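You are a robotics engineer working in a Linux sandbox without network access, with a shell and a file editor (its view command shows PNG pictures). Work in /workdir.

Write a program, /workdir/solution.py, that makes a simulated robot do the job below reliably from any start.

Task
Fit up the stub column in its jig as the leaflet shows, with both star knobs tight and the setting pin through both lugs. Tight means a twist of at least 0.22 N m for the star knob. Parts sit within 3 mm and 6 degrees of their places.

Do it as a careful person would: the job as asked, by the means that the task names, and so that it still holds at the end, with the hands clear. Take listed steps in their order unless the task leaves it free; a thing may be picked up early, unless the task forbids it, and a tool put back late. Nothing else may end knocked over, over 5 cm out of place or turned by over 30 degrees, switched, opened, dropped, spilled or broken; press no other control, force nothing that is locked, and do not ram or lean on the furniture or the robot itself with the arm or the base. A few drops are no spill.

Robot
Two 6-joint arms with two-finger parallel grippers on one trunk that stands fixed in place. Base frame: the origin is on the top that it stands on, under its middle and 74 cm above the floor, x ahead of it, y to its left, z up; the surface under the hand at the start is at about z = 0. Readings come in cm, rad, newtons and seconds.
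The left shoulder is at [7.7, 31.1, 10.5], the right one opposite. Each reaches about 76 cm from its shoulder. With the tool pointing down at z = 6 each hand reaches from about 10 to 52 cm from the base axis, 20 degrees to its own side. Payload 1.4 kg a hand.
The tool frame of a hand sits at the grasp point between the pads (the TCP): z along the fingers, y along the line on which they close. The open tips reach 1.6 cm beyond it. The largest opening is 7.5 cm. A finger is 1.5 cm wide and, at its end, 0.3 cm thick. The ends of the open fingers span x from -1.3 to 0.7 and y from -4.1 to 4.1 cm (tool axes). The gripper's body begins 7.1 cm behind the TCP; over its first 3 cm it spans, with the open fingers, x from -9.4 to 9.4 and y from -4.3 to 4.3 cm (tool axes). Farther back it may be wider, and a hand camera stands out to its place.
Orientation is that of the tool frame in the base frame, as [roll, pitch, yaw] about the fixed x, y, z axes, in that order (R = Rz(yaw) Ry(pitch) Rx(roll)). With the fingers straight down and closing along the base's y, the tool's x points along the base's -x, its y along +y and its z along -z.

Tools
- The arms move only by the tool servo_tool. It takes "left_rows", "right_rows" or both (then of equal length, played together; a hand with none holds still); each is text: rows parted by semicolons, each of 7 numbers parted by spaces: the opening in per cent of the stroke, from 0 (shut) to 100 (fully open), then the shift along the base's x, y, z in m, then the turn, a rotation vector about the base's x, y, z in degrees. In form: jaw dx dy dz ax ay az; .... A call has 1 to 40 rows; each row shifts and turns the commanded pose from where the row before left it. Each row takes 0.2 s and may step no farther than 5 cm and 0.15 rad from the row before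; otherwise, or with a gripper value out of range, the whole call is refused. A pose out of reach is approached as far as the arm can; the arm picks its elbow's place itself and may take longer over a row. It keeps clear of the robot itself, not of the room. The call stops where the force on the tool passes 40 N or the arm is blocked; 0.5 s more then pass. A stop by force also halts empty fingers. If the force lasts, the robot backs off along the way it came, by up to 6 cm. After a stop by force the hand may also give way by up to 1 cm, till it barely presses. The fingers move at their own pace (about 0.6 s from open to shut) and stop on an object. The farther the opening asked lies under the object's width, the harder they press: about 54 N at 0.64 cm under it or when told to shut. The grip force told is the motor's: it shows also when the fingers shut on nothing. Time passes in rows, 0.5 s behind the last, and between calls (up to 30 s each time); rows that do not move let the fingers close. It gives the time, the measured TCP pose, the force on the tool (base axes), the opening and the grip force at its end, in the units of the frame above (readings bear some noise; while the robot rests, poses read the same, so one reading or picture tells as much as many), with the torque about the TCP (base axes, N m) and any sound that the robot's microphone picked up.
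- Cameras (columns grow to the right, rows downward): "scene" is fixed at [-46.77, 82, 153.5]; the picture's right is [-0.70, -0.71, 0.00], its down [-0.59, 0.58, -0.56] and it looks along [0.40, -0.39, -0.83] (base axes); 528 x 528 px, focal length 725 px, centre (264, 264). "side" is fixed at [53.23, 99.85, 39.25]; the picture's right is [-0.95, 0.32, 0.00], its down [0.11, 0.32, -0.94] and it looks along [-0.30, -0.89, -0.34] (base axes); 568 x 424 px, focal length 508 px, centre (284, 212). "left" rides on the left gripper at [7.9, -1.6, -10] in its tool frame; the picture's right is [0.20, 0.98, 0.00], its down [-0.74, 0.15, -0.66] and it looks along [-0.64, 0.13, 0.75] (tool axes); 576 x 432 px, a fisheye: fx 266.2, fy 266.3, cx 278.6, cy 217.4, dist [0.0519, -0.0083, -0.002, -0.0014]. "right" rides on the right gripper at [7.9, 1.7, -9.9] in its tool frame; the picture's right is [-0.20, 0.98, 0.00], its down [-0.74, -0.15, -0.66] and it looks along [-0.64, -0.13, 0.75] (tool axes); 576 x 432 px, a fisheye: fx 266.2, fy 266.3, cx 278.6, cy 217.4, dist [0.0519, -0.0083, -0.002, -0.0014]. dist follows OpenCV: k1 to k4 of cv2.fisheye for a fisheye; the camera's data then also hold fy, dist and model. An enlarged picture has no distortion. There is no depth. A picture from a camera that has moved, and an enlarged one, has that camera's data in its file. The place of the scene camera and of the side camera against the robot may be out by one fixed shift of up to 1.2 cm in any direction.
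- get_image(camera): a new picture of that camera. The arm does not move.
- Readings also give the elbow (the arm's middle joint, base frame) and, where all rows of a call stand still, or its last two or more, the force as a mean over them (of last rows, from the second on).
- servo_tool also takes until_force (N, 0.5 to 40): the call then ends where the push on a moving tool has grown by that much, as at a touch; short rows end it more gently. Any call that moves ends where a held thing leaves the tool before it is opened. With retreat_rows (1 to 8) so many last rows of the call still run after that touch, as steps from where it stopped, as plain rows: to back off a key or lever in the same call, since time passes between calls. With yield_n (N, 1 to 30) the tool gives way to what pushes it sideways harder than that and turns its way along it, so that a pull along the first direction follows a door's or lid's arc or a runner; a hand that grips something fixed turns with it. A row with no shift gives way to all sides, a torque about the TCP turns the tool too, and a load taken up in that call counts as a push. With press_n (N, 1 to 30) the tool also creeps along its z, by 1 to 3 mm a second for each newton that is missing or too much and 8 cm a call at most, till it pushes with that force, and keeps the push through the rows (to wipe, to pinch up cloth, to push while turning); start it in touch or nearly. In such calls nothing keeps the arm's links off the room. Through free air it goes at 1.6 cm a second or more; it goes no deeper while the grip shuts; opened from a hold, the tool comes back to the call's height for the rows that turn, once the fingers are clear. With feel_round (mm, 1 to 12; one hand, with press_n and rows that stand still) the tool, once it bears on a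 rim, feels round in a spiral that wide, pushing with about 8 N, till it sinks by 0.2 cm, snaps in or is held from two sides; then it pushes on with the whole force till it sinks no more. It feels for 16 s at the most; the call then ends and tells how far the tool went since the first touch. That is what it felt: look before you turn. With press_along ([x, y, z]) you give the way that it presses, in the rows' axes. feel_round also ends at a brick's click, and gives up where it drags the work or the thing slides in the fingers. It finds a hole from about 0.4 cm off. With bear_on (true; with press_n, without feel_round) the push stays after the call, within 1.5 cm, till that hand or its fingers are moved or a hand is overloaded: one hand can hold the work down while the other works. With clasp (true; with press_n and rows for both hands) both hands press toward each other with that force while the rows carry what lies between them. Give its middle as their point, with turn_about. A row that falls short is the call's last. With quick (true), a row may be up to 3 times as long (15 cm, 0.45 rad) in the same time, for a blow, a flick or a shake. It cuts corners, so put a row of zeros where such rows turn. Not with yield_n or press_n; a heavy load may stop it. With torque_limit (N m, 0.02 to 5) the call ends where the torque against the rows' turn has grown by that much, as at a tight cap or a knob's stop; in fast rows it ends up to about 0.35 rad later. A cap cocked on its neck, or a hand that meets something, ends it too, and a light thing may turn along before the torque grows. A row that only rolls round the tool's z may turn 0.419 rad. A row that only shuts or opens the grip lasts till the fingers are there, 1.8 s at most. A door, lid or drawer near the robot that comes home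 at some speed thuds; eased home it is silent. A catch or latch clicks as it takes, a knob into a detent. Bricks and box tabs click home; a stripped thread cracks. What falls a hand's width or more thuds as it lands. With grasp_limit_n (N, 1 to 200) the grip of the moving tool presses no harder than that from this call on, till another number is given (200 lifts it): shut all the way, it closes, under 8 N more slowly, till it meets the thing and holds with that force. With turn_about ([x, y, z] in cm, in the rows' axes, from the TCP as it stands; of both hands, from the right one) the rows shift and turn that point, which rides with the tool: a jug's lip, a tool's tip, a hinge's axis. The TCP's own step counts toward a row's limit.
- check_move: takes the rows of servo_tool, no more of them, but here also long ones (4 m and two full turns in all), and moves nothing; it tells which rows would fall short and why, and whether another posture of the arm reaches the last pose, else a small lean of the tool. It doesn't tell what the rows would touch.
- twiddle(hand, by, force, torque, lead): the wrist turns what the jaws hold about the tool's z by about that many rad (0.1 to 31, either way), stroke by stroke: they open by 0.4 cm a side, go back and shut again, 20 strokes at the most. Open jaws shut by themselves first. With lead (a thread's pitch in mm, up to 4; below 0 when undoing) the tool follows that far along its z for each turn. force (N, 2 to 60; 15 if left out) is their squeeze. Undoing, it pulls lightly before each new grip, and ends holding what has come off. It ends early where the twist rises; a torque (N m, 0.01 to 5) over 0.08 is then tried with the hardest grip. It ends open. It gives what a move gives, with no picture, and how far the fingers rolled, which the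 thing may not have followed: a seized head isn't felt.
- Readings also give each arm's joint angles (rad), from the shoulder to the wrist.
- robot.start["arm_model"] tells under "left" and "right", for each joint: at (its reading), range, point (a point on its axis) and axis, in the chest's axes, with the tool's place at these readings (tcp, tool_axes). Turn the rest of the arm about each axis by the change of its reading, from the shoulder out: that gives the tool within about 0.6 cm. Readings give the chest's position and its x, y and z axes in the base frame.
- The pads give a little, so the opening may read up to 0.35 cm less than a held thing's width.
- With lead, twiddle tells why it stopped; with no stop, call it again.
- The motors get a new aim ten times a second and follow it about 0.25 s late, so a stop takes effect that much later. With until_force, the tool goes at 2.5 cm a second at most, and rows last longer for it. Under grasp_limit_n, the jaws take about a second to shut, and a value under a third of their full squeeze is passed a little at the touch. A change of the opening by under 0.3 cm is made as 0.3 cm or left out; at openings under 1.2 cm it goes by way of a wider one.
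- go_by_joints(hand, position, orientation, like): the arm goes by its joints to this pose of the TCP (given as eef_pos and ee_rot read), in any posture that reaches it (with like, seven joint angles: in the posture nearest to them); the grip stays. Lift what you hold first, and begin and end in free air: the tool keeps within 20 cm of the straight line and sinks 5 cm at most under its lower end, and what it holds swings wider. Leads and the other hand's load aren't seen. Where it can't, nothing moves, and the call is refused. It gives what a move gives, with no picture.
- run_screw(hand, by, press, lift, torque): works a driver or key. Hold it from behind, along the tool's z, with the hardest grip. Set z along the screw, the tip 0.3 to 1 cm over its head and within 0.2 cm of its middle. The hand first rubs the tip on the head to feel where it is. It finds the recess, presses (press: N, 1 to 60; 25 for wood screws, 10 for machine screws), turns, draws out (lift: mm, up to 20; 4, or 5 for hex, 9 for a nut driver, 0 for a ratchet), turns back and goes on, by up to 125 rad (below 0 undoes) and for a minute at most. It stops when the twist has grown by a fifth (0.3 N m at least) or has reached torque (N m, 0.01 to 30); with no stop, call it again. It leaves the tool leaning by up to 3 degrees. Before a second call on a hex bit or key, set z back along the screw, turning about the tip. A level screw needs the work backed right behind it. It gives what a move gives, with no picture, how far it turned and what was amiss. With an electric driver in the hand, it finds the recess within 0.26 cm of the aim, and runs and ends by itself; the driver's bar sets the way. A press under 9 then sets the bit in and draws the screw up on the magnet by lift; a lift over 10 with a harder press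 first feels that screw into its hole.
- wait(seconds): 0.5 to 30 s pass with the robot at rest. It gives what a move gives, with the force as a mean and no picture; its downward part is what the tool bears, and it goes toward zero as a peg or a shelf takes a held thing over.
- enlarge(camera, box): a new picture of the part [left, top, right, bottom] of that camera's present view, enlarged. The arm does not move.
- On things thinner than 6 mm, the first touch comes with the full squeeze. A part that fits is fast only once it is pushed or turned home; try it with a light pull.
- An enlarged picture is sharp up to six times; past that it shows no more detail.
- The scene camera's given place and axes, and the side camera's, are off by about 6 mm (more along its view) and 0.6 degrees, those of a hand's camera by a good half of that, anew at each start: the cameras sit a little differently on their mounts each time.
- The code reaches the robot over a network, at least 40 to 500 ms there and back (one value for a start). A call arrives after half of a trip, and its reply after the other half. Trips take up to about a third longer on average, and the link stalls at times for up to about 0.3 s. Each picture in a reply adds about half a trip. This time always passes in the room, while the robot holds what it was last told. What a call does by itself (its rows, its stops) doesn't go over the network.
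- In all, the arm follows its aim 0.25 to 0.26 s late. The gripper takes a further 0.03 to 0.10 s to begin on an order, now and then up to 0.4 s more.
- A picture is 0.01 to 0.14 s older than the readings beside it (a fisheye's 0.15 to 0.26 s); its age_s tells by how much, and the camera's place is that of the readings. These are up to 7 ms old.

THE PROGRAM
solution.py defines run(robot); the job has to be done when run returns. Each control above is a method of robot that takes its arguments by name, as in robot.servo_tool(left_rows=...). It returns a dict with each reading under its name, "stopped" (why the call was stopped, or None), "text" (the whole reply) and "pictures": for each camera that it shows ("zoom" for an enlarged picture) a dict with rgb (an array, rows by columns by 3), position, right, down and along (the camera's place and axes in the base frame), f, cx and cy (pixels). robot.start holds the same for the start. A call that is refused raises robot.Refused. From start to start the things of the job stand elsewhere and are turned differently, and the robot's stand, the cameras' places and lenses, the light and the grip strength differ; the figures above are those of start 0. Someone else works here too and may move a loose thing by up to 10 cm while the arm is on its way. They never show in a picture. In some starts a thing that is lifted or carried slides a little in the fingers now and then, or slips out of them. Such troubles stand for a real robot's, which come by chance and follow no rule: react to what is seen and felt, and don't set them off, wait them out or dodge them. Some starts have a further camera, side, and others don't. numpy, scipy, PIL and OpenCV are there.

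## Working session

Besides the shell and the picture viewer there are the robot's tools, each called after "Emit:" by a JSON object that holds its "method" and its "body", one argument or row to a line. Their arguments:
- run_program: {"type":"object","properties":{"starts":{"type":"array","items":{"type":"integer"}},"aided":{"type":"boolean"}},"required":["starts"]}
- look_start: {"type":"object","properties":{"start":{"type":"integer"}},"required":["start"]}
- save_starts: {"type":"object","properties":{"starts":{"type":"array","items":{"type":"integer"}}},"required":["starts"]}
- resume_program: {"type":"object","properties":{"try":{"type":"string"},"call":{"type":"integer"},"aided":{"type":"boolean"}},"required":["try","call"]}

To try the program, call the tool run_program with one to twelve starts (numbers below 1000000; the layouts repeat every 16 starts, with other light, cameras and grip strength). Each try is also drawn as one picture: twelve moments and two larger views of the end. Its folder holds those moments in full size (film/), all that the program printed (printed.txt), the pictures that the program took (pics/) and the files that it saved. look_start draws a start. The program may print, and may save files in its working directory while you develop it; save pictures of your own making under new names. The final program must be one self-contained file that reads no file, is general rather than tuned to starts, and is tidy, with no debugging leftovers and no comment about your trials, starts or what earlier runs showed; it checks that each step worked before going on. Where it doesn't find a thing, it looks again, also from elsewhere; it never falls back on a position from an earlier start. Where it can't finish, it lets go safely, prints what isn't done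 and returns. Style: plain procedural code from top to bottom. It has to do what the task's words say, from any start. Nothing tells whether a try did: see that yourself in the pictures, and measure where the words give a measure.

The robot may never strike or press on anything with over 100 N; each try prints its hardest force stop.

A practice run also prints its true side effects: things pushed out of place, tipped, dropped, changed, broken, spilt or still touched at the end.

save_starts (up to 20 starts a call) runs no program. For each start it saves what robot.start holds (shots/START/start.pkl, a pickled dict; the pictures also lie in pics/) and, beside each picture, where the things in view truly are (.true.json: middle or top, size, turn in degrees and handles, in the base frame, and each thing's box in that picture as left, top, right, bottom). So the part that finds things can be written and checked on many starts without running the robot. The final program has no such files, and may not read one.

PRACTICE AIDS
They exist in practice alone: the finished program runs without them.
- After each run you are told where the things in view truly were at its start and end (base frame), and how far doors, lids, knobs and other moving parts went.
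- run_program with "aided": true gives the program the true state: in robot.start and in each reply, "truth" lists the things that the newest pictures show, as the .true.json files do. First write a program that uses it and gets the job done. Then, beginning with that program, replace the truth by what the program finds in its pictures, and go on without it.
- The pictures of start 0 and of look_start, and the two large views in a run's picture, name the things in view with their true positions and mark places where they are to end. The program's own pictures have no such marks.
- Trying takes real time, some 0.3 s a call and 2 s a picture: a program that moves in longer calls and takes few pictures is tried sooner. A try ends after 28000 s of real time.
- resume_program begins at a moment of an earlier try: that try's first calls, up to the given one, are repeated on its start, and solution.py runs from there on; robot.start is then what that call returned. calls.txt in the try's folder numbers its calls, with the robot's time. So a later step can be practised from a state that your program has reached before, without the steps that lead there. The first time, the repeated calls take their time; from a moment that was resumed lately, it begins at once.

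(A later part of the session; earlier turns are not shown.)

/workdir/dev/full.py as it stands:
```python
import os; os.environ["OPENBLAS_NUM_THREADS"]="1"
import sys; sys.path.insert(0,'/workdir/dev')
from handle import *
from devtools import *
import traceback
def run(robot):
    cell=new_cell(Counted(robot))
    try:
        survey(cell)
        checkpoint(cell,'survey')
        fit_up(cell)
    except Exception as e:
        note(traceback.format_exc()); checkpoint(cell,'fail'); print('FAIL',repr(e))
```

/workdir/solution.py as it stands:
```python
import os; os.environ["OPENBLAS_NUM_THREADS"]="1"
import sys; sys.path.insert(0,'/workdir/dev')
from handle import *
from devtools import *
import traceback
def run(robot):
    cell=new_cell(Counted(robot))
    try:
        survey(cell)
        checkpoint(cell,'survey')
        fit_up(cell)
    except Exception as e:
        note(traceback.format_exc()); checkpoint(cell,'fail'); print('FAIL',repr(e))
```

```bash
cd /workdir/dev; (python t4.py 0 1 2 3 4 5 6 7 > /tmp/p1.txt 2>&1 &) ; python t4.py 8 9 10 11 12 13 14 15 > /tmp/p2.txt 2>&1; sleep 5; cat /tmp/p1.txt /tmp/p2.txt
```

```text
0 so:l0(2) st:l24(4) st:l-15(4) kn:r36(8)_l0/120(3) kn:r0/120(4) po:l15(2) gu:l0(4) gu:r38(4) gu:l45(3) gu:r45(3) he:l12(3) lu:r45(3) lu:r45(3) pi:l45(3) 24s
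1 so:l0(3) st:l0(3) st:r0(3) kn:r24/120(8) kn:r0/120(3) po:l45(3) gu:r0(12)_r7(8) gu:r45(5)>l45(3) gu:r38(5) gu:r0(7)_r45(3) he:l24(4) lu:r30(2) lu:r30(2) pi:r45(3) 29s
2 so:l0(3) st:l0(3) st:l40(14)_l0(2) kn:l0/120(3) kn:r36(9)_l0/120(4) po:l15(2) gu:l45(8)>l0(5) gu:l45(4) gu:r45(3) gu:l45(4) he:l12(4) lu:r58(5) lu:r52(5) pi:l45(2) 26s
3 so:l0(2) st:l0(3) st:l12(3) kn:l0/120(3) kn:l12/120(7) po:l45(2) gu:l38(8) gu:l0(4) gu:l0(5) gu:r45(2) he:l12(4) lu:r58(5) lu:r58(5) pi:r32(4) 21s
4 so:l0(3) st:l0(3) st:l0(3) kn:l0/120(3) kn:r0/120(3) po:l15(2) gu:r45(7)>l0(5) gu:r45(7)>l45(4) gu:r45(3) gu:r45(2) he:l12(3) lu:r30(2) lu:r30(2) pi:r0(5) 27s
5 so:l0(2) st:l0(4) st:l24(4) kn:l12/120(5) kn:r0/120(4) po:l15(2) gu:l-10(9) gu:l45(3) gu:r45(3) gu:r45(2) he:l12(3) lu:r45(3) lu:r45(3) pi:r45(3) 22s
6 so:l0(3) st:l12(3) st:l0(4) kn:l12/120(6) kn:r0/120(3) po:l15(2) gu:r0(9)_l0(5) gu:r45(7)>l45(3) gu:r0(8)_r45(3) gu:r0(9)_r45(3) he:l12(3) lu:r30(3) lu:r30(3) pi:r0(5) 30s
8 so:l0(2) st:l0(3) st:l12(3) kn:l0/120(5) kn:r36(8)_l0/120(3) po:l15(2) gu:l45(8)>l0(5) gu:l45(3) gu:r45(3) gu:l45(3) he:l12(3) lu:r45(3) lu:l30(3) pi:l45(3) 23s
9 so:l0(2) st:l0(2) st:l0(3) kn:l0/120(3) kn:r36(8)_l0/120(3) po:l30(2) gu:l45(8)>l0(5) gu:l45(3) gu:r45(2) gu:l45(3) he:l12(3) lu:r45(3) lu:l30(3) pi:l45(3) 25s
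10 so:l0(2) st:l12(3) st:l0(3) kn:l24(9)_l0/120(3) kn:r0/120(5) po:l15(2) gu:r45(9)>l0(7) gu:r45(5)>l45(3) gu:r45(3) gu:r45(2) he:l12(3) lu:r30(2) lu:r30(2) pi:r45(3) 28s
11 so:l0(2) st:l0(2) st:l0(2) kn:l0/120(3) kn:l24/120(8) po:l45(5) gu:r0(7)_l45(3) gu:l0(4) gu:l0(4) gu:r45(2) he:l0(3) lu:r58(5) lu:l0(10)_r52(6) pi:r32(4) 25s
12 so:l0(3) st:l24(3) st:r24(4) kn:l0/120(3) kn:r0/120(3) po:l30(2) gu:r0(9)_r0(5) gu:r45(6)>l45(3) gu:r38(5) gu:r0(8)_l45(4) he:l24(4) lu:r30(2) lu:r30(3) pi:r45(3) 28s
13 so:l10(4) st:l24(3) st:FAIL kn:r0(8)_l12/120(5) kn:l24/120(7) po:FAIL gu:l45(11)>l0(8) gu:l45(9)>l0(6) gu:l45(4) gu:l12(8)_l45(3) he:l36(5) lu:r45(4) lu:r45(4) pi:l45(2) 32s
14 so:l0(2) st:l0(3) st:l0(3) kn:l0/120(4) kn:r24/120(8) po:l30(2) gu:l-10(9) gu:r45(5)>l45(3) gu:r45(2) gu:r45(2) he:l12(3) lu:r45(3) lu:r45(3) pi:r45(3) 18s
15 so:l0(2) st:l0(3) st:l12(3) kn:l0/120(3) kn:r0/120(3) po:l45(2) gu:l45(7)>l0(5) gu:l45(2) gu:r45(2) gu:l45(2) he:l12(3) lu:r45(3) lu:r45(3) pi:l45(2) 22s
```

```bash
cd /workdir; cp dev/full.py solution.py; (for i in $(seq 1 200); do free -m | sed -n 2p; sleep 20; done > /tmp/mem.txt 2>&1 &)
```

```text
(no output)
```

Emit:
{"method": "run_program", "body": {
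  "starts": [128,129,130,131,136,137,139,142]
}}

```text
start 128: the program ran to its end; ended at 943 s after 620 calls; force stops 0; side effects: none; picture: runs/033_start128/film.png
truly, at the start (base frame, cm): sole plate middle [29.0, 45.8, 2.3], turned -82.0 degrees; slotted head plate middle [41.8, 47.6, 2.3], turned -82.0 degrees; square post middle [11.2, 50.3, 5.3], turned 179.0 degrees; stiffener gusset middle [21.5, -3.6, 4.7], turned 180.0 degrees; stiffener gusset middle [21.5, -8.6, 4.7], turned 180.0 degrees; stiffener gusset middle [21.5, -13.6, 4.7], turned 180.0 degrees; stiffener gusset middle [21.5, -18.6, 4.7], turned 180.0 degrees; fork lug middle [30.0, -3.6, 3.9], turned 180.0 degrees; fork lug middle [30.0, -8.6, 3.9], turned 180.0 degrees; setting pin middle [30.0, -16.6, 3.4], turned -90.0 degrees; clamp strap middle [15.0, 42.0, 0.5], turned 122.0 degrees; clamp strap middle [54.9, 44.9, 0.5], turned 66.0 degrees; star knob middle [29.2, -26.1, 1.2], turned -121.0 degrees; star knob middle [55.4, -16.1, 1.2], turned -68.0 degrees; plate rest middle [34.2, 46.5, 1.0], turned -82.0 degrees; gusset holder middle [25.7, -11.1, 1.6], turned -90.0 degrees
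truly, at the end (base frame, cm): sole plate middle [34.2, 17.7, 3.7], turned -175.0 degrees; slotted head plate middle [41.8, 47.6, 2.3], turned -82.0 degrees; square post middle [11.2, 50.3, 5.3], turned 179.0 degrees; stiffener gusset middle [21.5, -3.6, 4.7], turned 180.0 degrees; stiffener gusset middle [21.5, -8.6, 4.7], turned 180.0 degrees; stiffener gusset middle [21.5, -13.6, 4.7], turned 180.0 degrees; stiffener gusset middle [21.5, -18.6, 4.7], turned 180.0 degrees; fork lug middle [30.0, -3.6, 3.9], turned 180.0 degrees; fork lug middle [30.0, -8.6, 3.9], turned 180.0 degrees; setting pin middle [30.0, -16.6, 3.4], turned -90.0 degrees; clamp strap middle [15.0, 42.0, 0.5], turned 122.0 degrees; clamp strap middle [54.9, 44.9, 0.5], turned 66.0 degrees; star knob middle [29.2, -26.1, 1.2], turned -121.0 degrees; star knob middle [55.4, -16.1, 1.2], turned -68.0 degrees; stub column leaflet middle [63.3, 10.8, 13.3], turned -79.0 degrees; plate rest middle [34.2, 46.5, 1.0], turned -82.0 degrees
FAIL KeyError('sole')

start 129: the program ran to its end; ended at 2640 s after 1771 calls; force stops 0; side effects: none; picture: runs/033_start129/film.png
truly, at the start (base frame, cm): sole plate middle [29.9, 23.7, 2.3], turned -89.0 degrees; slotted head plate middle [42.9, 23.9, 2.3], turned -89.0 degrees; square post middle [58.9, 42.2, 5.3], turned -131.0 degrees; stiffener gusset middle [24.6, -22.3, 4.7], turned -170.0 degrees; stiffener gusset middle [25.5, -27.3, 4.7], turned -170.0 degrees; stiffener gusset middle [26.4, -32.2, 4.7], turned -170.0 degrees; stiffener gusset middle [27.3, -37.1, 4.7], turned -170.0 degrees; fork lug middle [32.9, -20.8, 3.9], turned -170.0 degrees; fork lug middle [33.8, -25.7, 3.9], turned -170.0 degrees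; setting pin middle [35.2, -33.6, 3.4], turned -80.0 degrees; clamp strap middle [15.5, 8.7, 0.5], turned -14.0 degrees; clamp strap middle [18.1, 36.0, 0.5], turned -118.0 degrees; star knob middle [51.6, -37.0, 1.2], turned 91.0 degrees; star knob middle [49.5, -26.9, 1.2], turned 109.0 degrees; plate rest middle [35.2, 23.8, 1.0], turned -89.0 degrees; gusset holder middle [30.0, -29.0, 1.6], turned -80.0 degrees
truly, at the end (base frame, cm): sole plate middle [32.0, 0.0, 2.3], turned -90.0 degrees; slotted head plate middle [32.0, 0.1, 12.3], turned 0.0 degrees; square post middle [32.0, 0.1, 7.3], turned -180.0 degrees; stiffener gusset middle [27.5, 0.0, 5.3], turned 180.0 degrees; stiffener gusset middle [32.0, -4.5, 5.3], turned -90.0 degrees; stiffener gusset middle [31.9, 4.5, 5.3], turned 91.0 degrees; stiffener gusset middle [36.4, 0.0, 5.3], turned 0.0 degrees; fork lug middle [32.0, -1.5, 14.5], turned 180.0 degrees; fork lug middle [32.1, 1.7, 14.5], turned 180.0 degrees; setting pin middle [32.1, 0.2, 15.1], turned -1.0 degrees; clamp strap middle [36.5, 9.1, 3.1], turned -90.0 degrees; clamp strap middle [27.5, -9.1, 3.1], turned 90.0 degrees; star knob middle [36.5, 9.0, 4.8], turned 30.0 degrees; star knob middle [27.5, -9.0, 4.8], turned 91.0 degrees; gusset holder middle [30.0, -29.0, 1.6], turned -80.0 degrees; plate rest middle [35.2, 23.8, 1.0], turned -89.0 degrees

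start 130: the program ran to its end; ended at 2670 s after 1753 calls; force stops 0; side effects: none; picture: runs/033_start130/film.png
truly, at the start (base frame, cm): sole plate middle [32.9, 51.1, 2.3], turned -95.0 degrees; slotted head plate middle [45.8, 49.9, 2.3], turned -95.0 degrees; square post middle [17.6, 60.9, 5.3], turned -122.0 degrees; stiffener gusset middle [29.0, 3.5, 4.7], turned 147.0 degrees; stiffener gusset middle [26.3, -0.7, 4.7], turned 147.0 degrees; stiffener gusset middle [23.6, -4.9, 4.7], turned 147.0 degrees; stiffener gusset middle [20.9, -9.1, 4.7], turned 147.0 degrees; fork lug middle [36.1, -1.0, 3.9], turned 147.0 degrees; fork lug middle [33.4, -5.3, 3.9], turned 147.0 degrees; setting pin middle [29.1, -12.0, 3.4], turned -123.0 degrees; clamp strap middle [45.3, 77.4, 0.5], turned -50.0 degrees; clamp strap middle [8.4, 49.5, 0.5], turned 149.0 degrees; star knob middle [48.6, 16.7, 1.2], turned -28.0 degrees; star knob middle [59.4, -3.8, 1.2], turned 134.0 degrees; plate rest middle [38.1, 50.6, 1.0], turned -95.0 degrees; stub column leaflet middle [65.2, 26.3, 13.3], turned -91.0 degrees
truly, at the end (base frame, cm): sole plate middle [32.0, 25.0, 2.3], turned 180.0 degrees; slotted head plate middle [32.0, 25.0, 12.3], turned 90.0 degrees; square post middle [32.0, 25.0, 7.3], turned 91.0 degrees; stiffener gusset middle [36.5, 25.0, 5.3], turned 0.0 degrees; stiffener gusset middle [32.0, 29.4, 5.3], turned 91.0 degrees; stiffener gusset middle [32.0, 20.6, 5.3], turned -90.0 degrees; stiffener gusset middle [27.6, 25.0, 5.3], turned -179.0 degrees; fork lug middle [30.4, 25.1, 14.5], turned -89.0 degrees; fork lug middle [33.7, 25.1, 14.5], turned -90.0 degrees; setting pin middle [32.0, 25.1, 15.1], turned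 -90.0 degrees; clamp strap middle [27.4, 16.1, 3.1], turned 91.0 degrees; clamp strap middle [36.6, 34.0, 3.1], turned 90.0 degrees; star knob middle [27.5, 16.0, 4.8], turned -142.0 degrees; star knob middle [36.5, 34.0, 4.8], turned -43.0 degrees; plate rest middle [38.1, 50.6, 1.0], turned -95.0 degrees; gusset holder middle [28.5, -5.1, 1.6], turned -123.0 degrees

start 131: the program ran to its end; ended at 2086 s after 1162 calls; force stops 1, the hardest at 42 N; side effects: col post is still touched; col gusset2 is still touched; picture: runs/033_start131/film.png
truly, at the start (base frame, cm): sole plate middle [34.5, 53.1, 2.3], turned -90.0 degrees; slotted head plate middle [47.5, 53.1, 2.3], turned -90.0 degrees; square post middle [46.9, 72.7, 5.3], turned -36.0 degrees; stiffener gusset middle [15.4, -0.5, 4.7], turned -159.0 degrees; stiffener gusset middle [17.2, -5.2, 4.7], turned -159.0 degrees; stiffener gusset middle [19.0, -9.8, 4.7], turned -159.0 degrees; stiffener gusset middle [20.8, -14.5, 4.7], turned -159.0 degrees; fork lug middle [23.2, 2.6, 3.9], turned -159.0 degrees; fork lug middle [25.0, -2.1, 3.9], turned -159.0 degrees; setting pin middle [27.9, -9.6, 3.4], turned -69.0 degrees; clamp strap middle [48.6, 36.0, 0.5], turned 29.0 degrees; clamp strap middle [21.4, 64.4, 0.5], turned 6.0 degrees; star knob middle [37.5, 7.1, 1.2], turned 161.0 degrees; star knob middle [50.0, 4.8, 1.2], turned 136.0 degrees; stub column leaflet middle [66.1, 28.7, 13.3], turned -91.0 degrees; plate rest middle [39.7, 53.1, 1.0], turned -90.0 degrees
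truly, at the end (base frame, cm): sole plate middle [32.0, 25.0, 2.3], turned 180.0 degrees; slotted head plate middle [47.5, 53.1, 2.3], turned -90.0 degrees; square post middle [32.0, 25.1, 7.3], turned -90.0 degrees; stiffener gusset middle [32.0, 29.5, 5.3], turned 90.0 degrees; stiffener gusset middle [36.5, 25.0, 5.3], turned 0.0 degrees; stiffener gusset middle [32.5, 20.1, 5.9], turned -92.0 degrees; stiffener gusset middle [27.6, 25.0, 5.3], turned -180.0 degrees; fork lug middle [23.2, 2.6, 3.9], turned -159.0 degrees; fork lug middle [25.0, -2.1, 3.9], turned -159.0 degrees; setting pin middle [27.9, -9.6, 3.4], turned -69.0 degrees; clamp strap middle [27.5, 16.1, 3.1], turned -90.0 degrees; clamp strap middle [36.5, 34.1, 3.1], turned 90.0 degrees; star knob middle [36.5, 34.0, 4.8], turned -79.0 degrees; star knob middle [27.5, 16.0, 4.8], turned -143.0 degrees; plate rest middle [39.7, 53.1, 1.0], turned -90.0 degrees; gusset holder middle [22.0, -6.0, 1.6], turned -69.0 degrees
FAIL Trouble('no hand can bring the gusset 3 to its place')

start 136: the program ran to its end; ended at 2122 s after 1337 calls; force stops 0; side effects: none; picture: runs/033_start136/film.png
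truly, at the start (base frame, cm): sole plate middle [33.1, 40.3, 2.3], turned -93.0 degrees; slotted head plate middle [46.1, 39.6, 2.3], turned -93.0 degrees; square post middle [13.9, 47.8, 5.3], turned -38.0 degrees; stiffener gusset middle [25.3, -6.2, 4.7], turned 165.0 degrees; stiffener gusset middle [24.0, -11.0, 4.7], turned 165.0 degrees; stiffener gusset middle [22.7, -15.8, 4.7], turned 165.0 degrees; stiffener gusset middle [21.4, -20.7, 4.7], turned 165.0 degrees; fork lug middle [33.4, -8.3, 3.9], turned 165.0 degrees; fork lug middle [32.1, -13.2, 3.9], turned 165.0 degrees; setting pin middle [30.1, -20.9, 3.4], turned -105.0 degrees; clamp strap middle [22.8, 62.2, 0.5], turned -65.0 degrees; clamp strap middle [44.5, 55.7, 0.5], turned 30.0 degrees; star knob middle [47.3, 5.1, 1.2], turned -92.0 degrees; star knob middle [55.1, -23.4, 1.2], turned -156.0 degrees; plate rest middle [38.4, 40.0, 1.0], turned -93.0 degrees; gusset holder middle [27.4, -14.5, 1.6], turned -105.0 degrees
truly, at the end (base frame, cm): sole plate middle [32.0, 15.0, 2.3], turned -180.0 degrees; slotted head plate middle [32.1, 15.0, 12.3], turned 91.0 degrees; square post middle [32.0, 15.0, 7.3], turned -89.0 degrees; stiffener gusset middle [36.5, 15.0, 5.3], turned 0.0 degrees; stiffener gusset middle [32.0, 19.4, 5.3], turned 91.0 degrees; stiffener gusset middle [32.0, 10.6, 5.3], turned -90.0 degrees; stiffener gusset middle [27.6, 15.0, 5.3], turned -179.0 degrees; fork lug middle [30.5, 15.0, 14.5], turned 91.0 degrees; fork lug middle [33.7, 15.1, 14.5], turned -89.0 degrees; setting pin middle [32.1, 15.0, 15.1], turned -89.0 degrees; clamp strap middle [27.5, 6.1, 3.1], turned 90.0 degrees; clamp strap middle [36.4, 24.0, 3.1], turned -90.0 degrees; star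 knob middle [36.5, 24.0, 4.8], turned -22.0 degrees; star knob middle [27.5, 6.0, 4.8], turned 37.0 degrees; plate rest middle [38.4, 40.0, 1.0], turned -93.0 degrees; gusset holder middle [27.4, -14.5, 1.6], turned -105.0 degrees

start 137: the program ran to its end; ended at 2553 s after 1464 calls; force stops 0; side effects: none; picture: runs/033_start137/film.png
truly, at the start (base frame, cm): sole plate middle [33.4, 41.2, 2.3], turned -82.0 degrees; slotted head plate middle [46.2, 43.1, 2.3], turned -82.0 degrees; square post middle [40.4, 64.0, 5.3], turned -56.0 degrees; stiffener gusset middle [24.9, -6.9, 4.7], turned 164.0 degrees; stiffener gusset middle [23.5, -11.7, 4.7], turned 164.0 degrees; stiffener gusset middle [22.2, -16.5, 4.7], turned 164.0 degrees; stiffener gusset middle [20.8, -21.3, 4.7], turned 164.0 degrees; fork lug middle [33.0, -9.1, 3.9], turned 164.0 degrees; fork lug middle [31.7, -14.0, 3.9], turned 164.0 degrees; setting pin middle [29.5, -21.7, 3.4], turned -106.0 degrees; clamp strap middle [30.2, 60.3, 0.5], turned 87.0 degrees; clamp strap middle [10.6, 50.4, 0.5], turned -157.0 degrees; star knob middle [17.5, 2.8, 1.2], turned 118.0 degrees; star knob middle [51.1, -18.7, 1.2], turned -126.0 degrees; plate rest middle [38.6, 42.0, 1.0], turned -82.0 degrees; gusset holder middle [26.9, -15.2, 1.6], turned -106.0 degrees
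truly, at the end (base frame, cm): sole plate middle [32.0, 15.0, 2.3], turned 180.0 degrees; slotted head plate middle [32.0, 15.0, 12.3], turned 89.0 degrees; square post middle [32.0, 14.9, 7.3], turned -90.0 degrees; stiffener gusset middle [36.5, 15.0, 5.3], turned 0.0 degrees; stiffener gusset middle [32.0, 19.5, 5.3], turned 90.0 degrees; stiffener gusset middle [32.0, 10.5, 5.3], turned -90.0 degrees; stiffener gusset middle [27.5, 15.0, 5.3], turned -180.0 degrees; fork lug middle [30.4, 15.1, 14.5], turned -90.0 degrees; fork lug middle [33.6, 15.0, 14.5], turned -91.0 degrees; setting pin middle [32.0, 15.0, 15.1], turned -92.0 degrees; clamp strap middle [27.6, 6.0, 3.1], turned -89.0 degrees; clamp strap middle [36.6, 24.0, 3.1], turned 90.0 degrees; star knob middle [36.5, 24.0, 4.8], turned -166.0 degrees; star knob middle [27.5, 6.0, 4.8], turned -144.0 degrees; plate rest middle [38.6, 42.0, 1.0], turned -82.0 degrees; gusset holder middle [26.9, -15.2, 1.6], turned -106.0 degrees

start 139: the program ran to its end; ended at 2517 s after 1486 calls; force stops 1, the hardest at 40 N; side effects: none; picture: runs/033_start139/film.png
truly, at the start (base frame, cm): sole plate middle [30.9, 50.3, 2.3], turned -88.0 degrees; slotted head plate middle [43.9, 50.7, 2.3], turned -88.0 degrees; square post middle [57.5, 59.2, 5.3], turned 50.0 degrees; stiffener gusset middle [13.8, -2.1, 4.7], turned -144.0 degrees; stiffener gusset middle [16.8, -6.1, 4.7], turned -144.0 degrees; stiffener gusset middle [19.7, -10.2, 4.7], turned -144.0 degrees; stiffener gusset middle [22.7, -14.2, 4.7], turned -144.0 degrees; fork lug middle [20.7, 2.9, 3.9], turned -144.0 degrees; fork lug middle [23.6, -1.2, 3.9], turned -144.0 degrees; setting pin middle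 [28.3, -7.6, 3.4], turned -54.0 degrees; clamp strap middle [9.3, 58.4, 0.5], turned 9.0 degrees; clamp strap middle [12.2, 49.7, 0.5], turned 79.0 degrees; star knob middle [48.3, 19.5, 1.2], turned -158.0 degrees; star knob middle [40.1, -9.2, 1.2], turned 56.0 degrees; plate rest middle [36.1, 50.4, 1.0], turned -88.0 degrees; stub column leaflet middle [63.7, 21.8, 13.3], turned -88.0 degrees
truly, at the end (base frame, cm): sole plate middle [32.0, 25.0, 2.3], turned 180.0 degrees; slotted head plate middle [32.0, 25.0, 12.3], turned 90.0 degrees; square post middle [32.0, 25.0, 7.3], turned -90.0 degrees; stiffener gusset middle [36.5, 25.0, 5.3], turned 0.0 degrees; stiffener gusset middle [32.0, 29.5, 5.3], turned 90.0 degrees; stiffener gusset middle [32.0, 20.5, 5.3], turned -90.0 degrees; stiffener gusset middle [27.5, 24.9, 5.3], turned -180.0 degrees; fork lug middle [30.5, 25.0, 14.5], turned -90.0 degrees; fork lug middle [33.7, 25.0, 14.5], turned -90.0 degrees; setting pin middle [32.1, 25.0, 15.1], turned -91.0 degrees; clamp strap middle [27.5, 16.0, 3.1], turned -90.0 degrees; clamp strap middle [36.4, 34.0, 3.1], turned -90.0 degrees; star knob middle [36.5, 34.0, 4.8], turned -19.0 degrees; star knob middle [27.5, 16.0, 4.8], turned 40.0 degrees; plate rest middle [36.1, 50.4, 1.0], turned -88.0 degrees; stub column leaflet middle [63.7, 21.8, 13.3], turned -88.0 degrees

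start 142: the program ran to its end; ended at 1091 s after 548 calls; force stops 0; side effects: none; picture: runs/033_start142/film.png
truly, at the start (base frame, cm): sole plate middle [23.6, 42.4, 2.3], turned -100.0 degrees; slotted head plate middle [36.4, 40.1, 2.3], turned -100.0 degrees; square post middle [54.7, 53.7, 5.3], turned -72.0 degrees; stiffener gusset middle [28.2, -10.6, 4.7], turned -167.0 degrees; stiffener gusset middle [29.3, -15.5, 4.7], turned -167.0 degrees; stiffener gusset middle [30.4, -20.4, 4.7], turned -167.0 degrees; stiffener gusset middle [31.5, -25.3, 4.7], turned -167.0 degrees; fork lug middle [36.5, -8.8, 3.9], turned -167.0 degrees; fork lug middle [37.5, -13.7, 3.9], turned -167.0 degrees; setting pin middle [39.3, -21.5, 3.4], turned -77.0 degrees; clamp strap middle [7.9, 51.7, 0.5], turned -23.0 degrees; clamp strap middle [33.2, 59.6, 0.5], turned 2.0 degrees; star knob middle [49.2, 11.0, 1.2], turned -117.0 degrees; star knob middle [57.2, -13.2, 1.2], turned 175.0 degrees; gusset holder middle [33.9, -17.0, 1.6], turned -77.0 degrees; plate rest middle [28.8, 41.5, 1.0], turned -100.0 degrees
truly, at the end (base frame, cm): sole plate middle [32.0, 15.0, 2.3], turned -180.0 degrees; slotted head plate middle [36.4, 40.1, 2.3], turned -100.0 degrees; square post middle [54.7, 53.7, 5.3], turned -72.0 degrees; stiffener gusset middle [28.2, -10.6, 4.7], turned -167.0 degrees; stiffener gusset middle [29.3, -15.5, 4.7], turned -167.0 degrees; stiffener gusset middle [30.4, -20.4, 4.7], turned -167.0 degrees; stiffener gusset middle [31.5, -25.3, 4.7], turned -167.0 degrees; fork lug middle [36.5, -8.8, 3.9], turned -167.0 degrees; fork lug middle [37.5, -13.7, 3.9], turned -167.0 degrees; setting pin middle [39.3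, -21.5, 3.4], turned -77.0 degrees; clamp strap middle [36.4, 24.0, 3.1], turned 90.0 degrees; clamp strap middle [27.5, 6.0, 3.1], turned -90.0 degrees; star knob middle [36.5, 24.0, 4.8], turned -80.0 degrees; star knob middle [31.2, 7.1, 3.2], turned 15.0 degrees; plate rest middle [28.8, 41.5, 1.0], turned -100.0 degrees; gusset holder middle [33.9, -17.0, 1.6], turned -77.0 degrees
FAIL Trouble('the knob 2 was not found')
```

```bash
cd /workdir; ls dev runs | head -100; wc -l dev/*.py
```

```text
dev:
A
G
L
S
__pycache__
arm.py
base.py
c_fit.py
c_model.py
dbg.py
devtools.py
drawb.py
drawl.py
find.py
full.py
geo.py
handle.py
kin.py
m.py
m_fing.py
m_fing2.py
m_hold.py
m_jig.py
m_more.py
m_rest.py
m_sole.py
meas.py
parts.py
plan.py
rp.py
see.py
sub.py
t1.py
t2.py
t3.py
t4.py
t5.py
t6.py
track.py
why.py

runs:
002_start8
003_start8
004_start8
005_start8
006_start13
007_start10
007_start6
007_start7
007_start8
008_start18
008_start19
008_start21
008_start26
008_start28
008_start29
009_start0
009_start8
010_start8
011_start8
012_start8
013_start8
014_start8
015_start8
016_start8
017_start8
018_start8
019_start8
020_start8
021_start8
022_start8
023_start8
024_start8
025_start8
026_start100
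026_start101
026_start110
026_start99
027_start100
027_start101
027_start105
027_start110
027_start111
027_start99
028_start111
028_start113
028_start114
029_start111
030_start111
031_start111
032_start115
032_start116
032_start118
032_start119
032_start123
032_start124
033_start128
033_start129
   281 dev/arm.py
    55 dev/base.py
    21 dev/c_fit.py
    31 dev/c_model.py
     8 dev/dbg.py
    32 dev/devtools.py
    17 dev/drawb.py
    16 dev/drawl.py
   214 dev/find.py
    13 dev/full.py
   210 dev/geo.py
   658 dev/handle.py
    66 dev/kin.py
    11 dev/m.py
    52 dev/m_fing.py
    71 dev/m_fing2.py
    30 dev/m_hold.py
    29 dev/m_jig.py
    42 dev/m_more.py
    18 dev/m_rest.py
    19 dev/m_sole.py
    87 dev/meas.py
   108 dev/parts.py
   190 dev/plan.py
    17 dev/rp.py
    92 dev/see.py
     2 dev/sub.py
    17 dev/t1.py
    20 dev/t2.py
    15 dev/t3.py
    39 dev/t4.py
     7 dev/t5.py
    15 dev/t6.py
   217 dev/track.py
    26 dev/why.py
  2746 total
```

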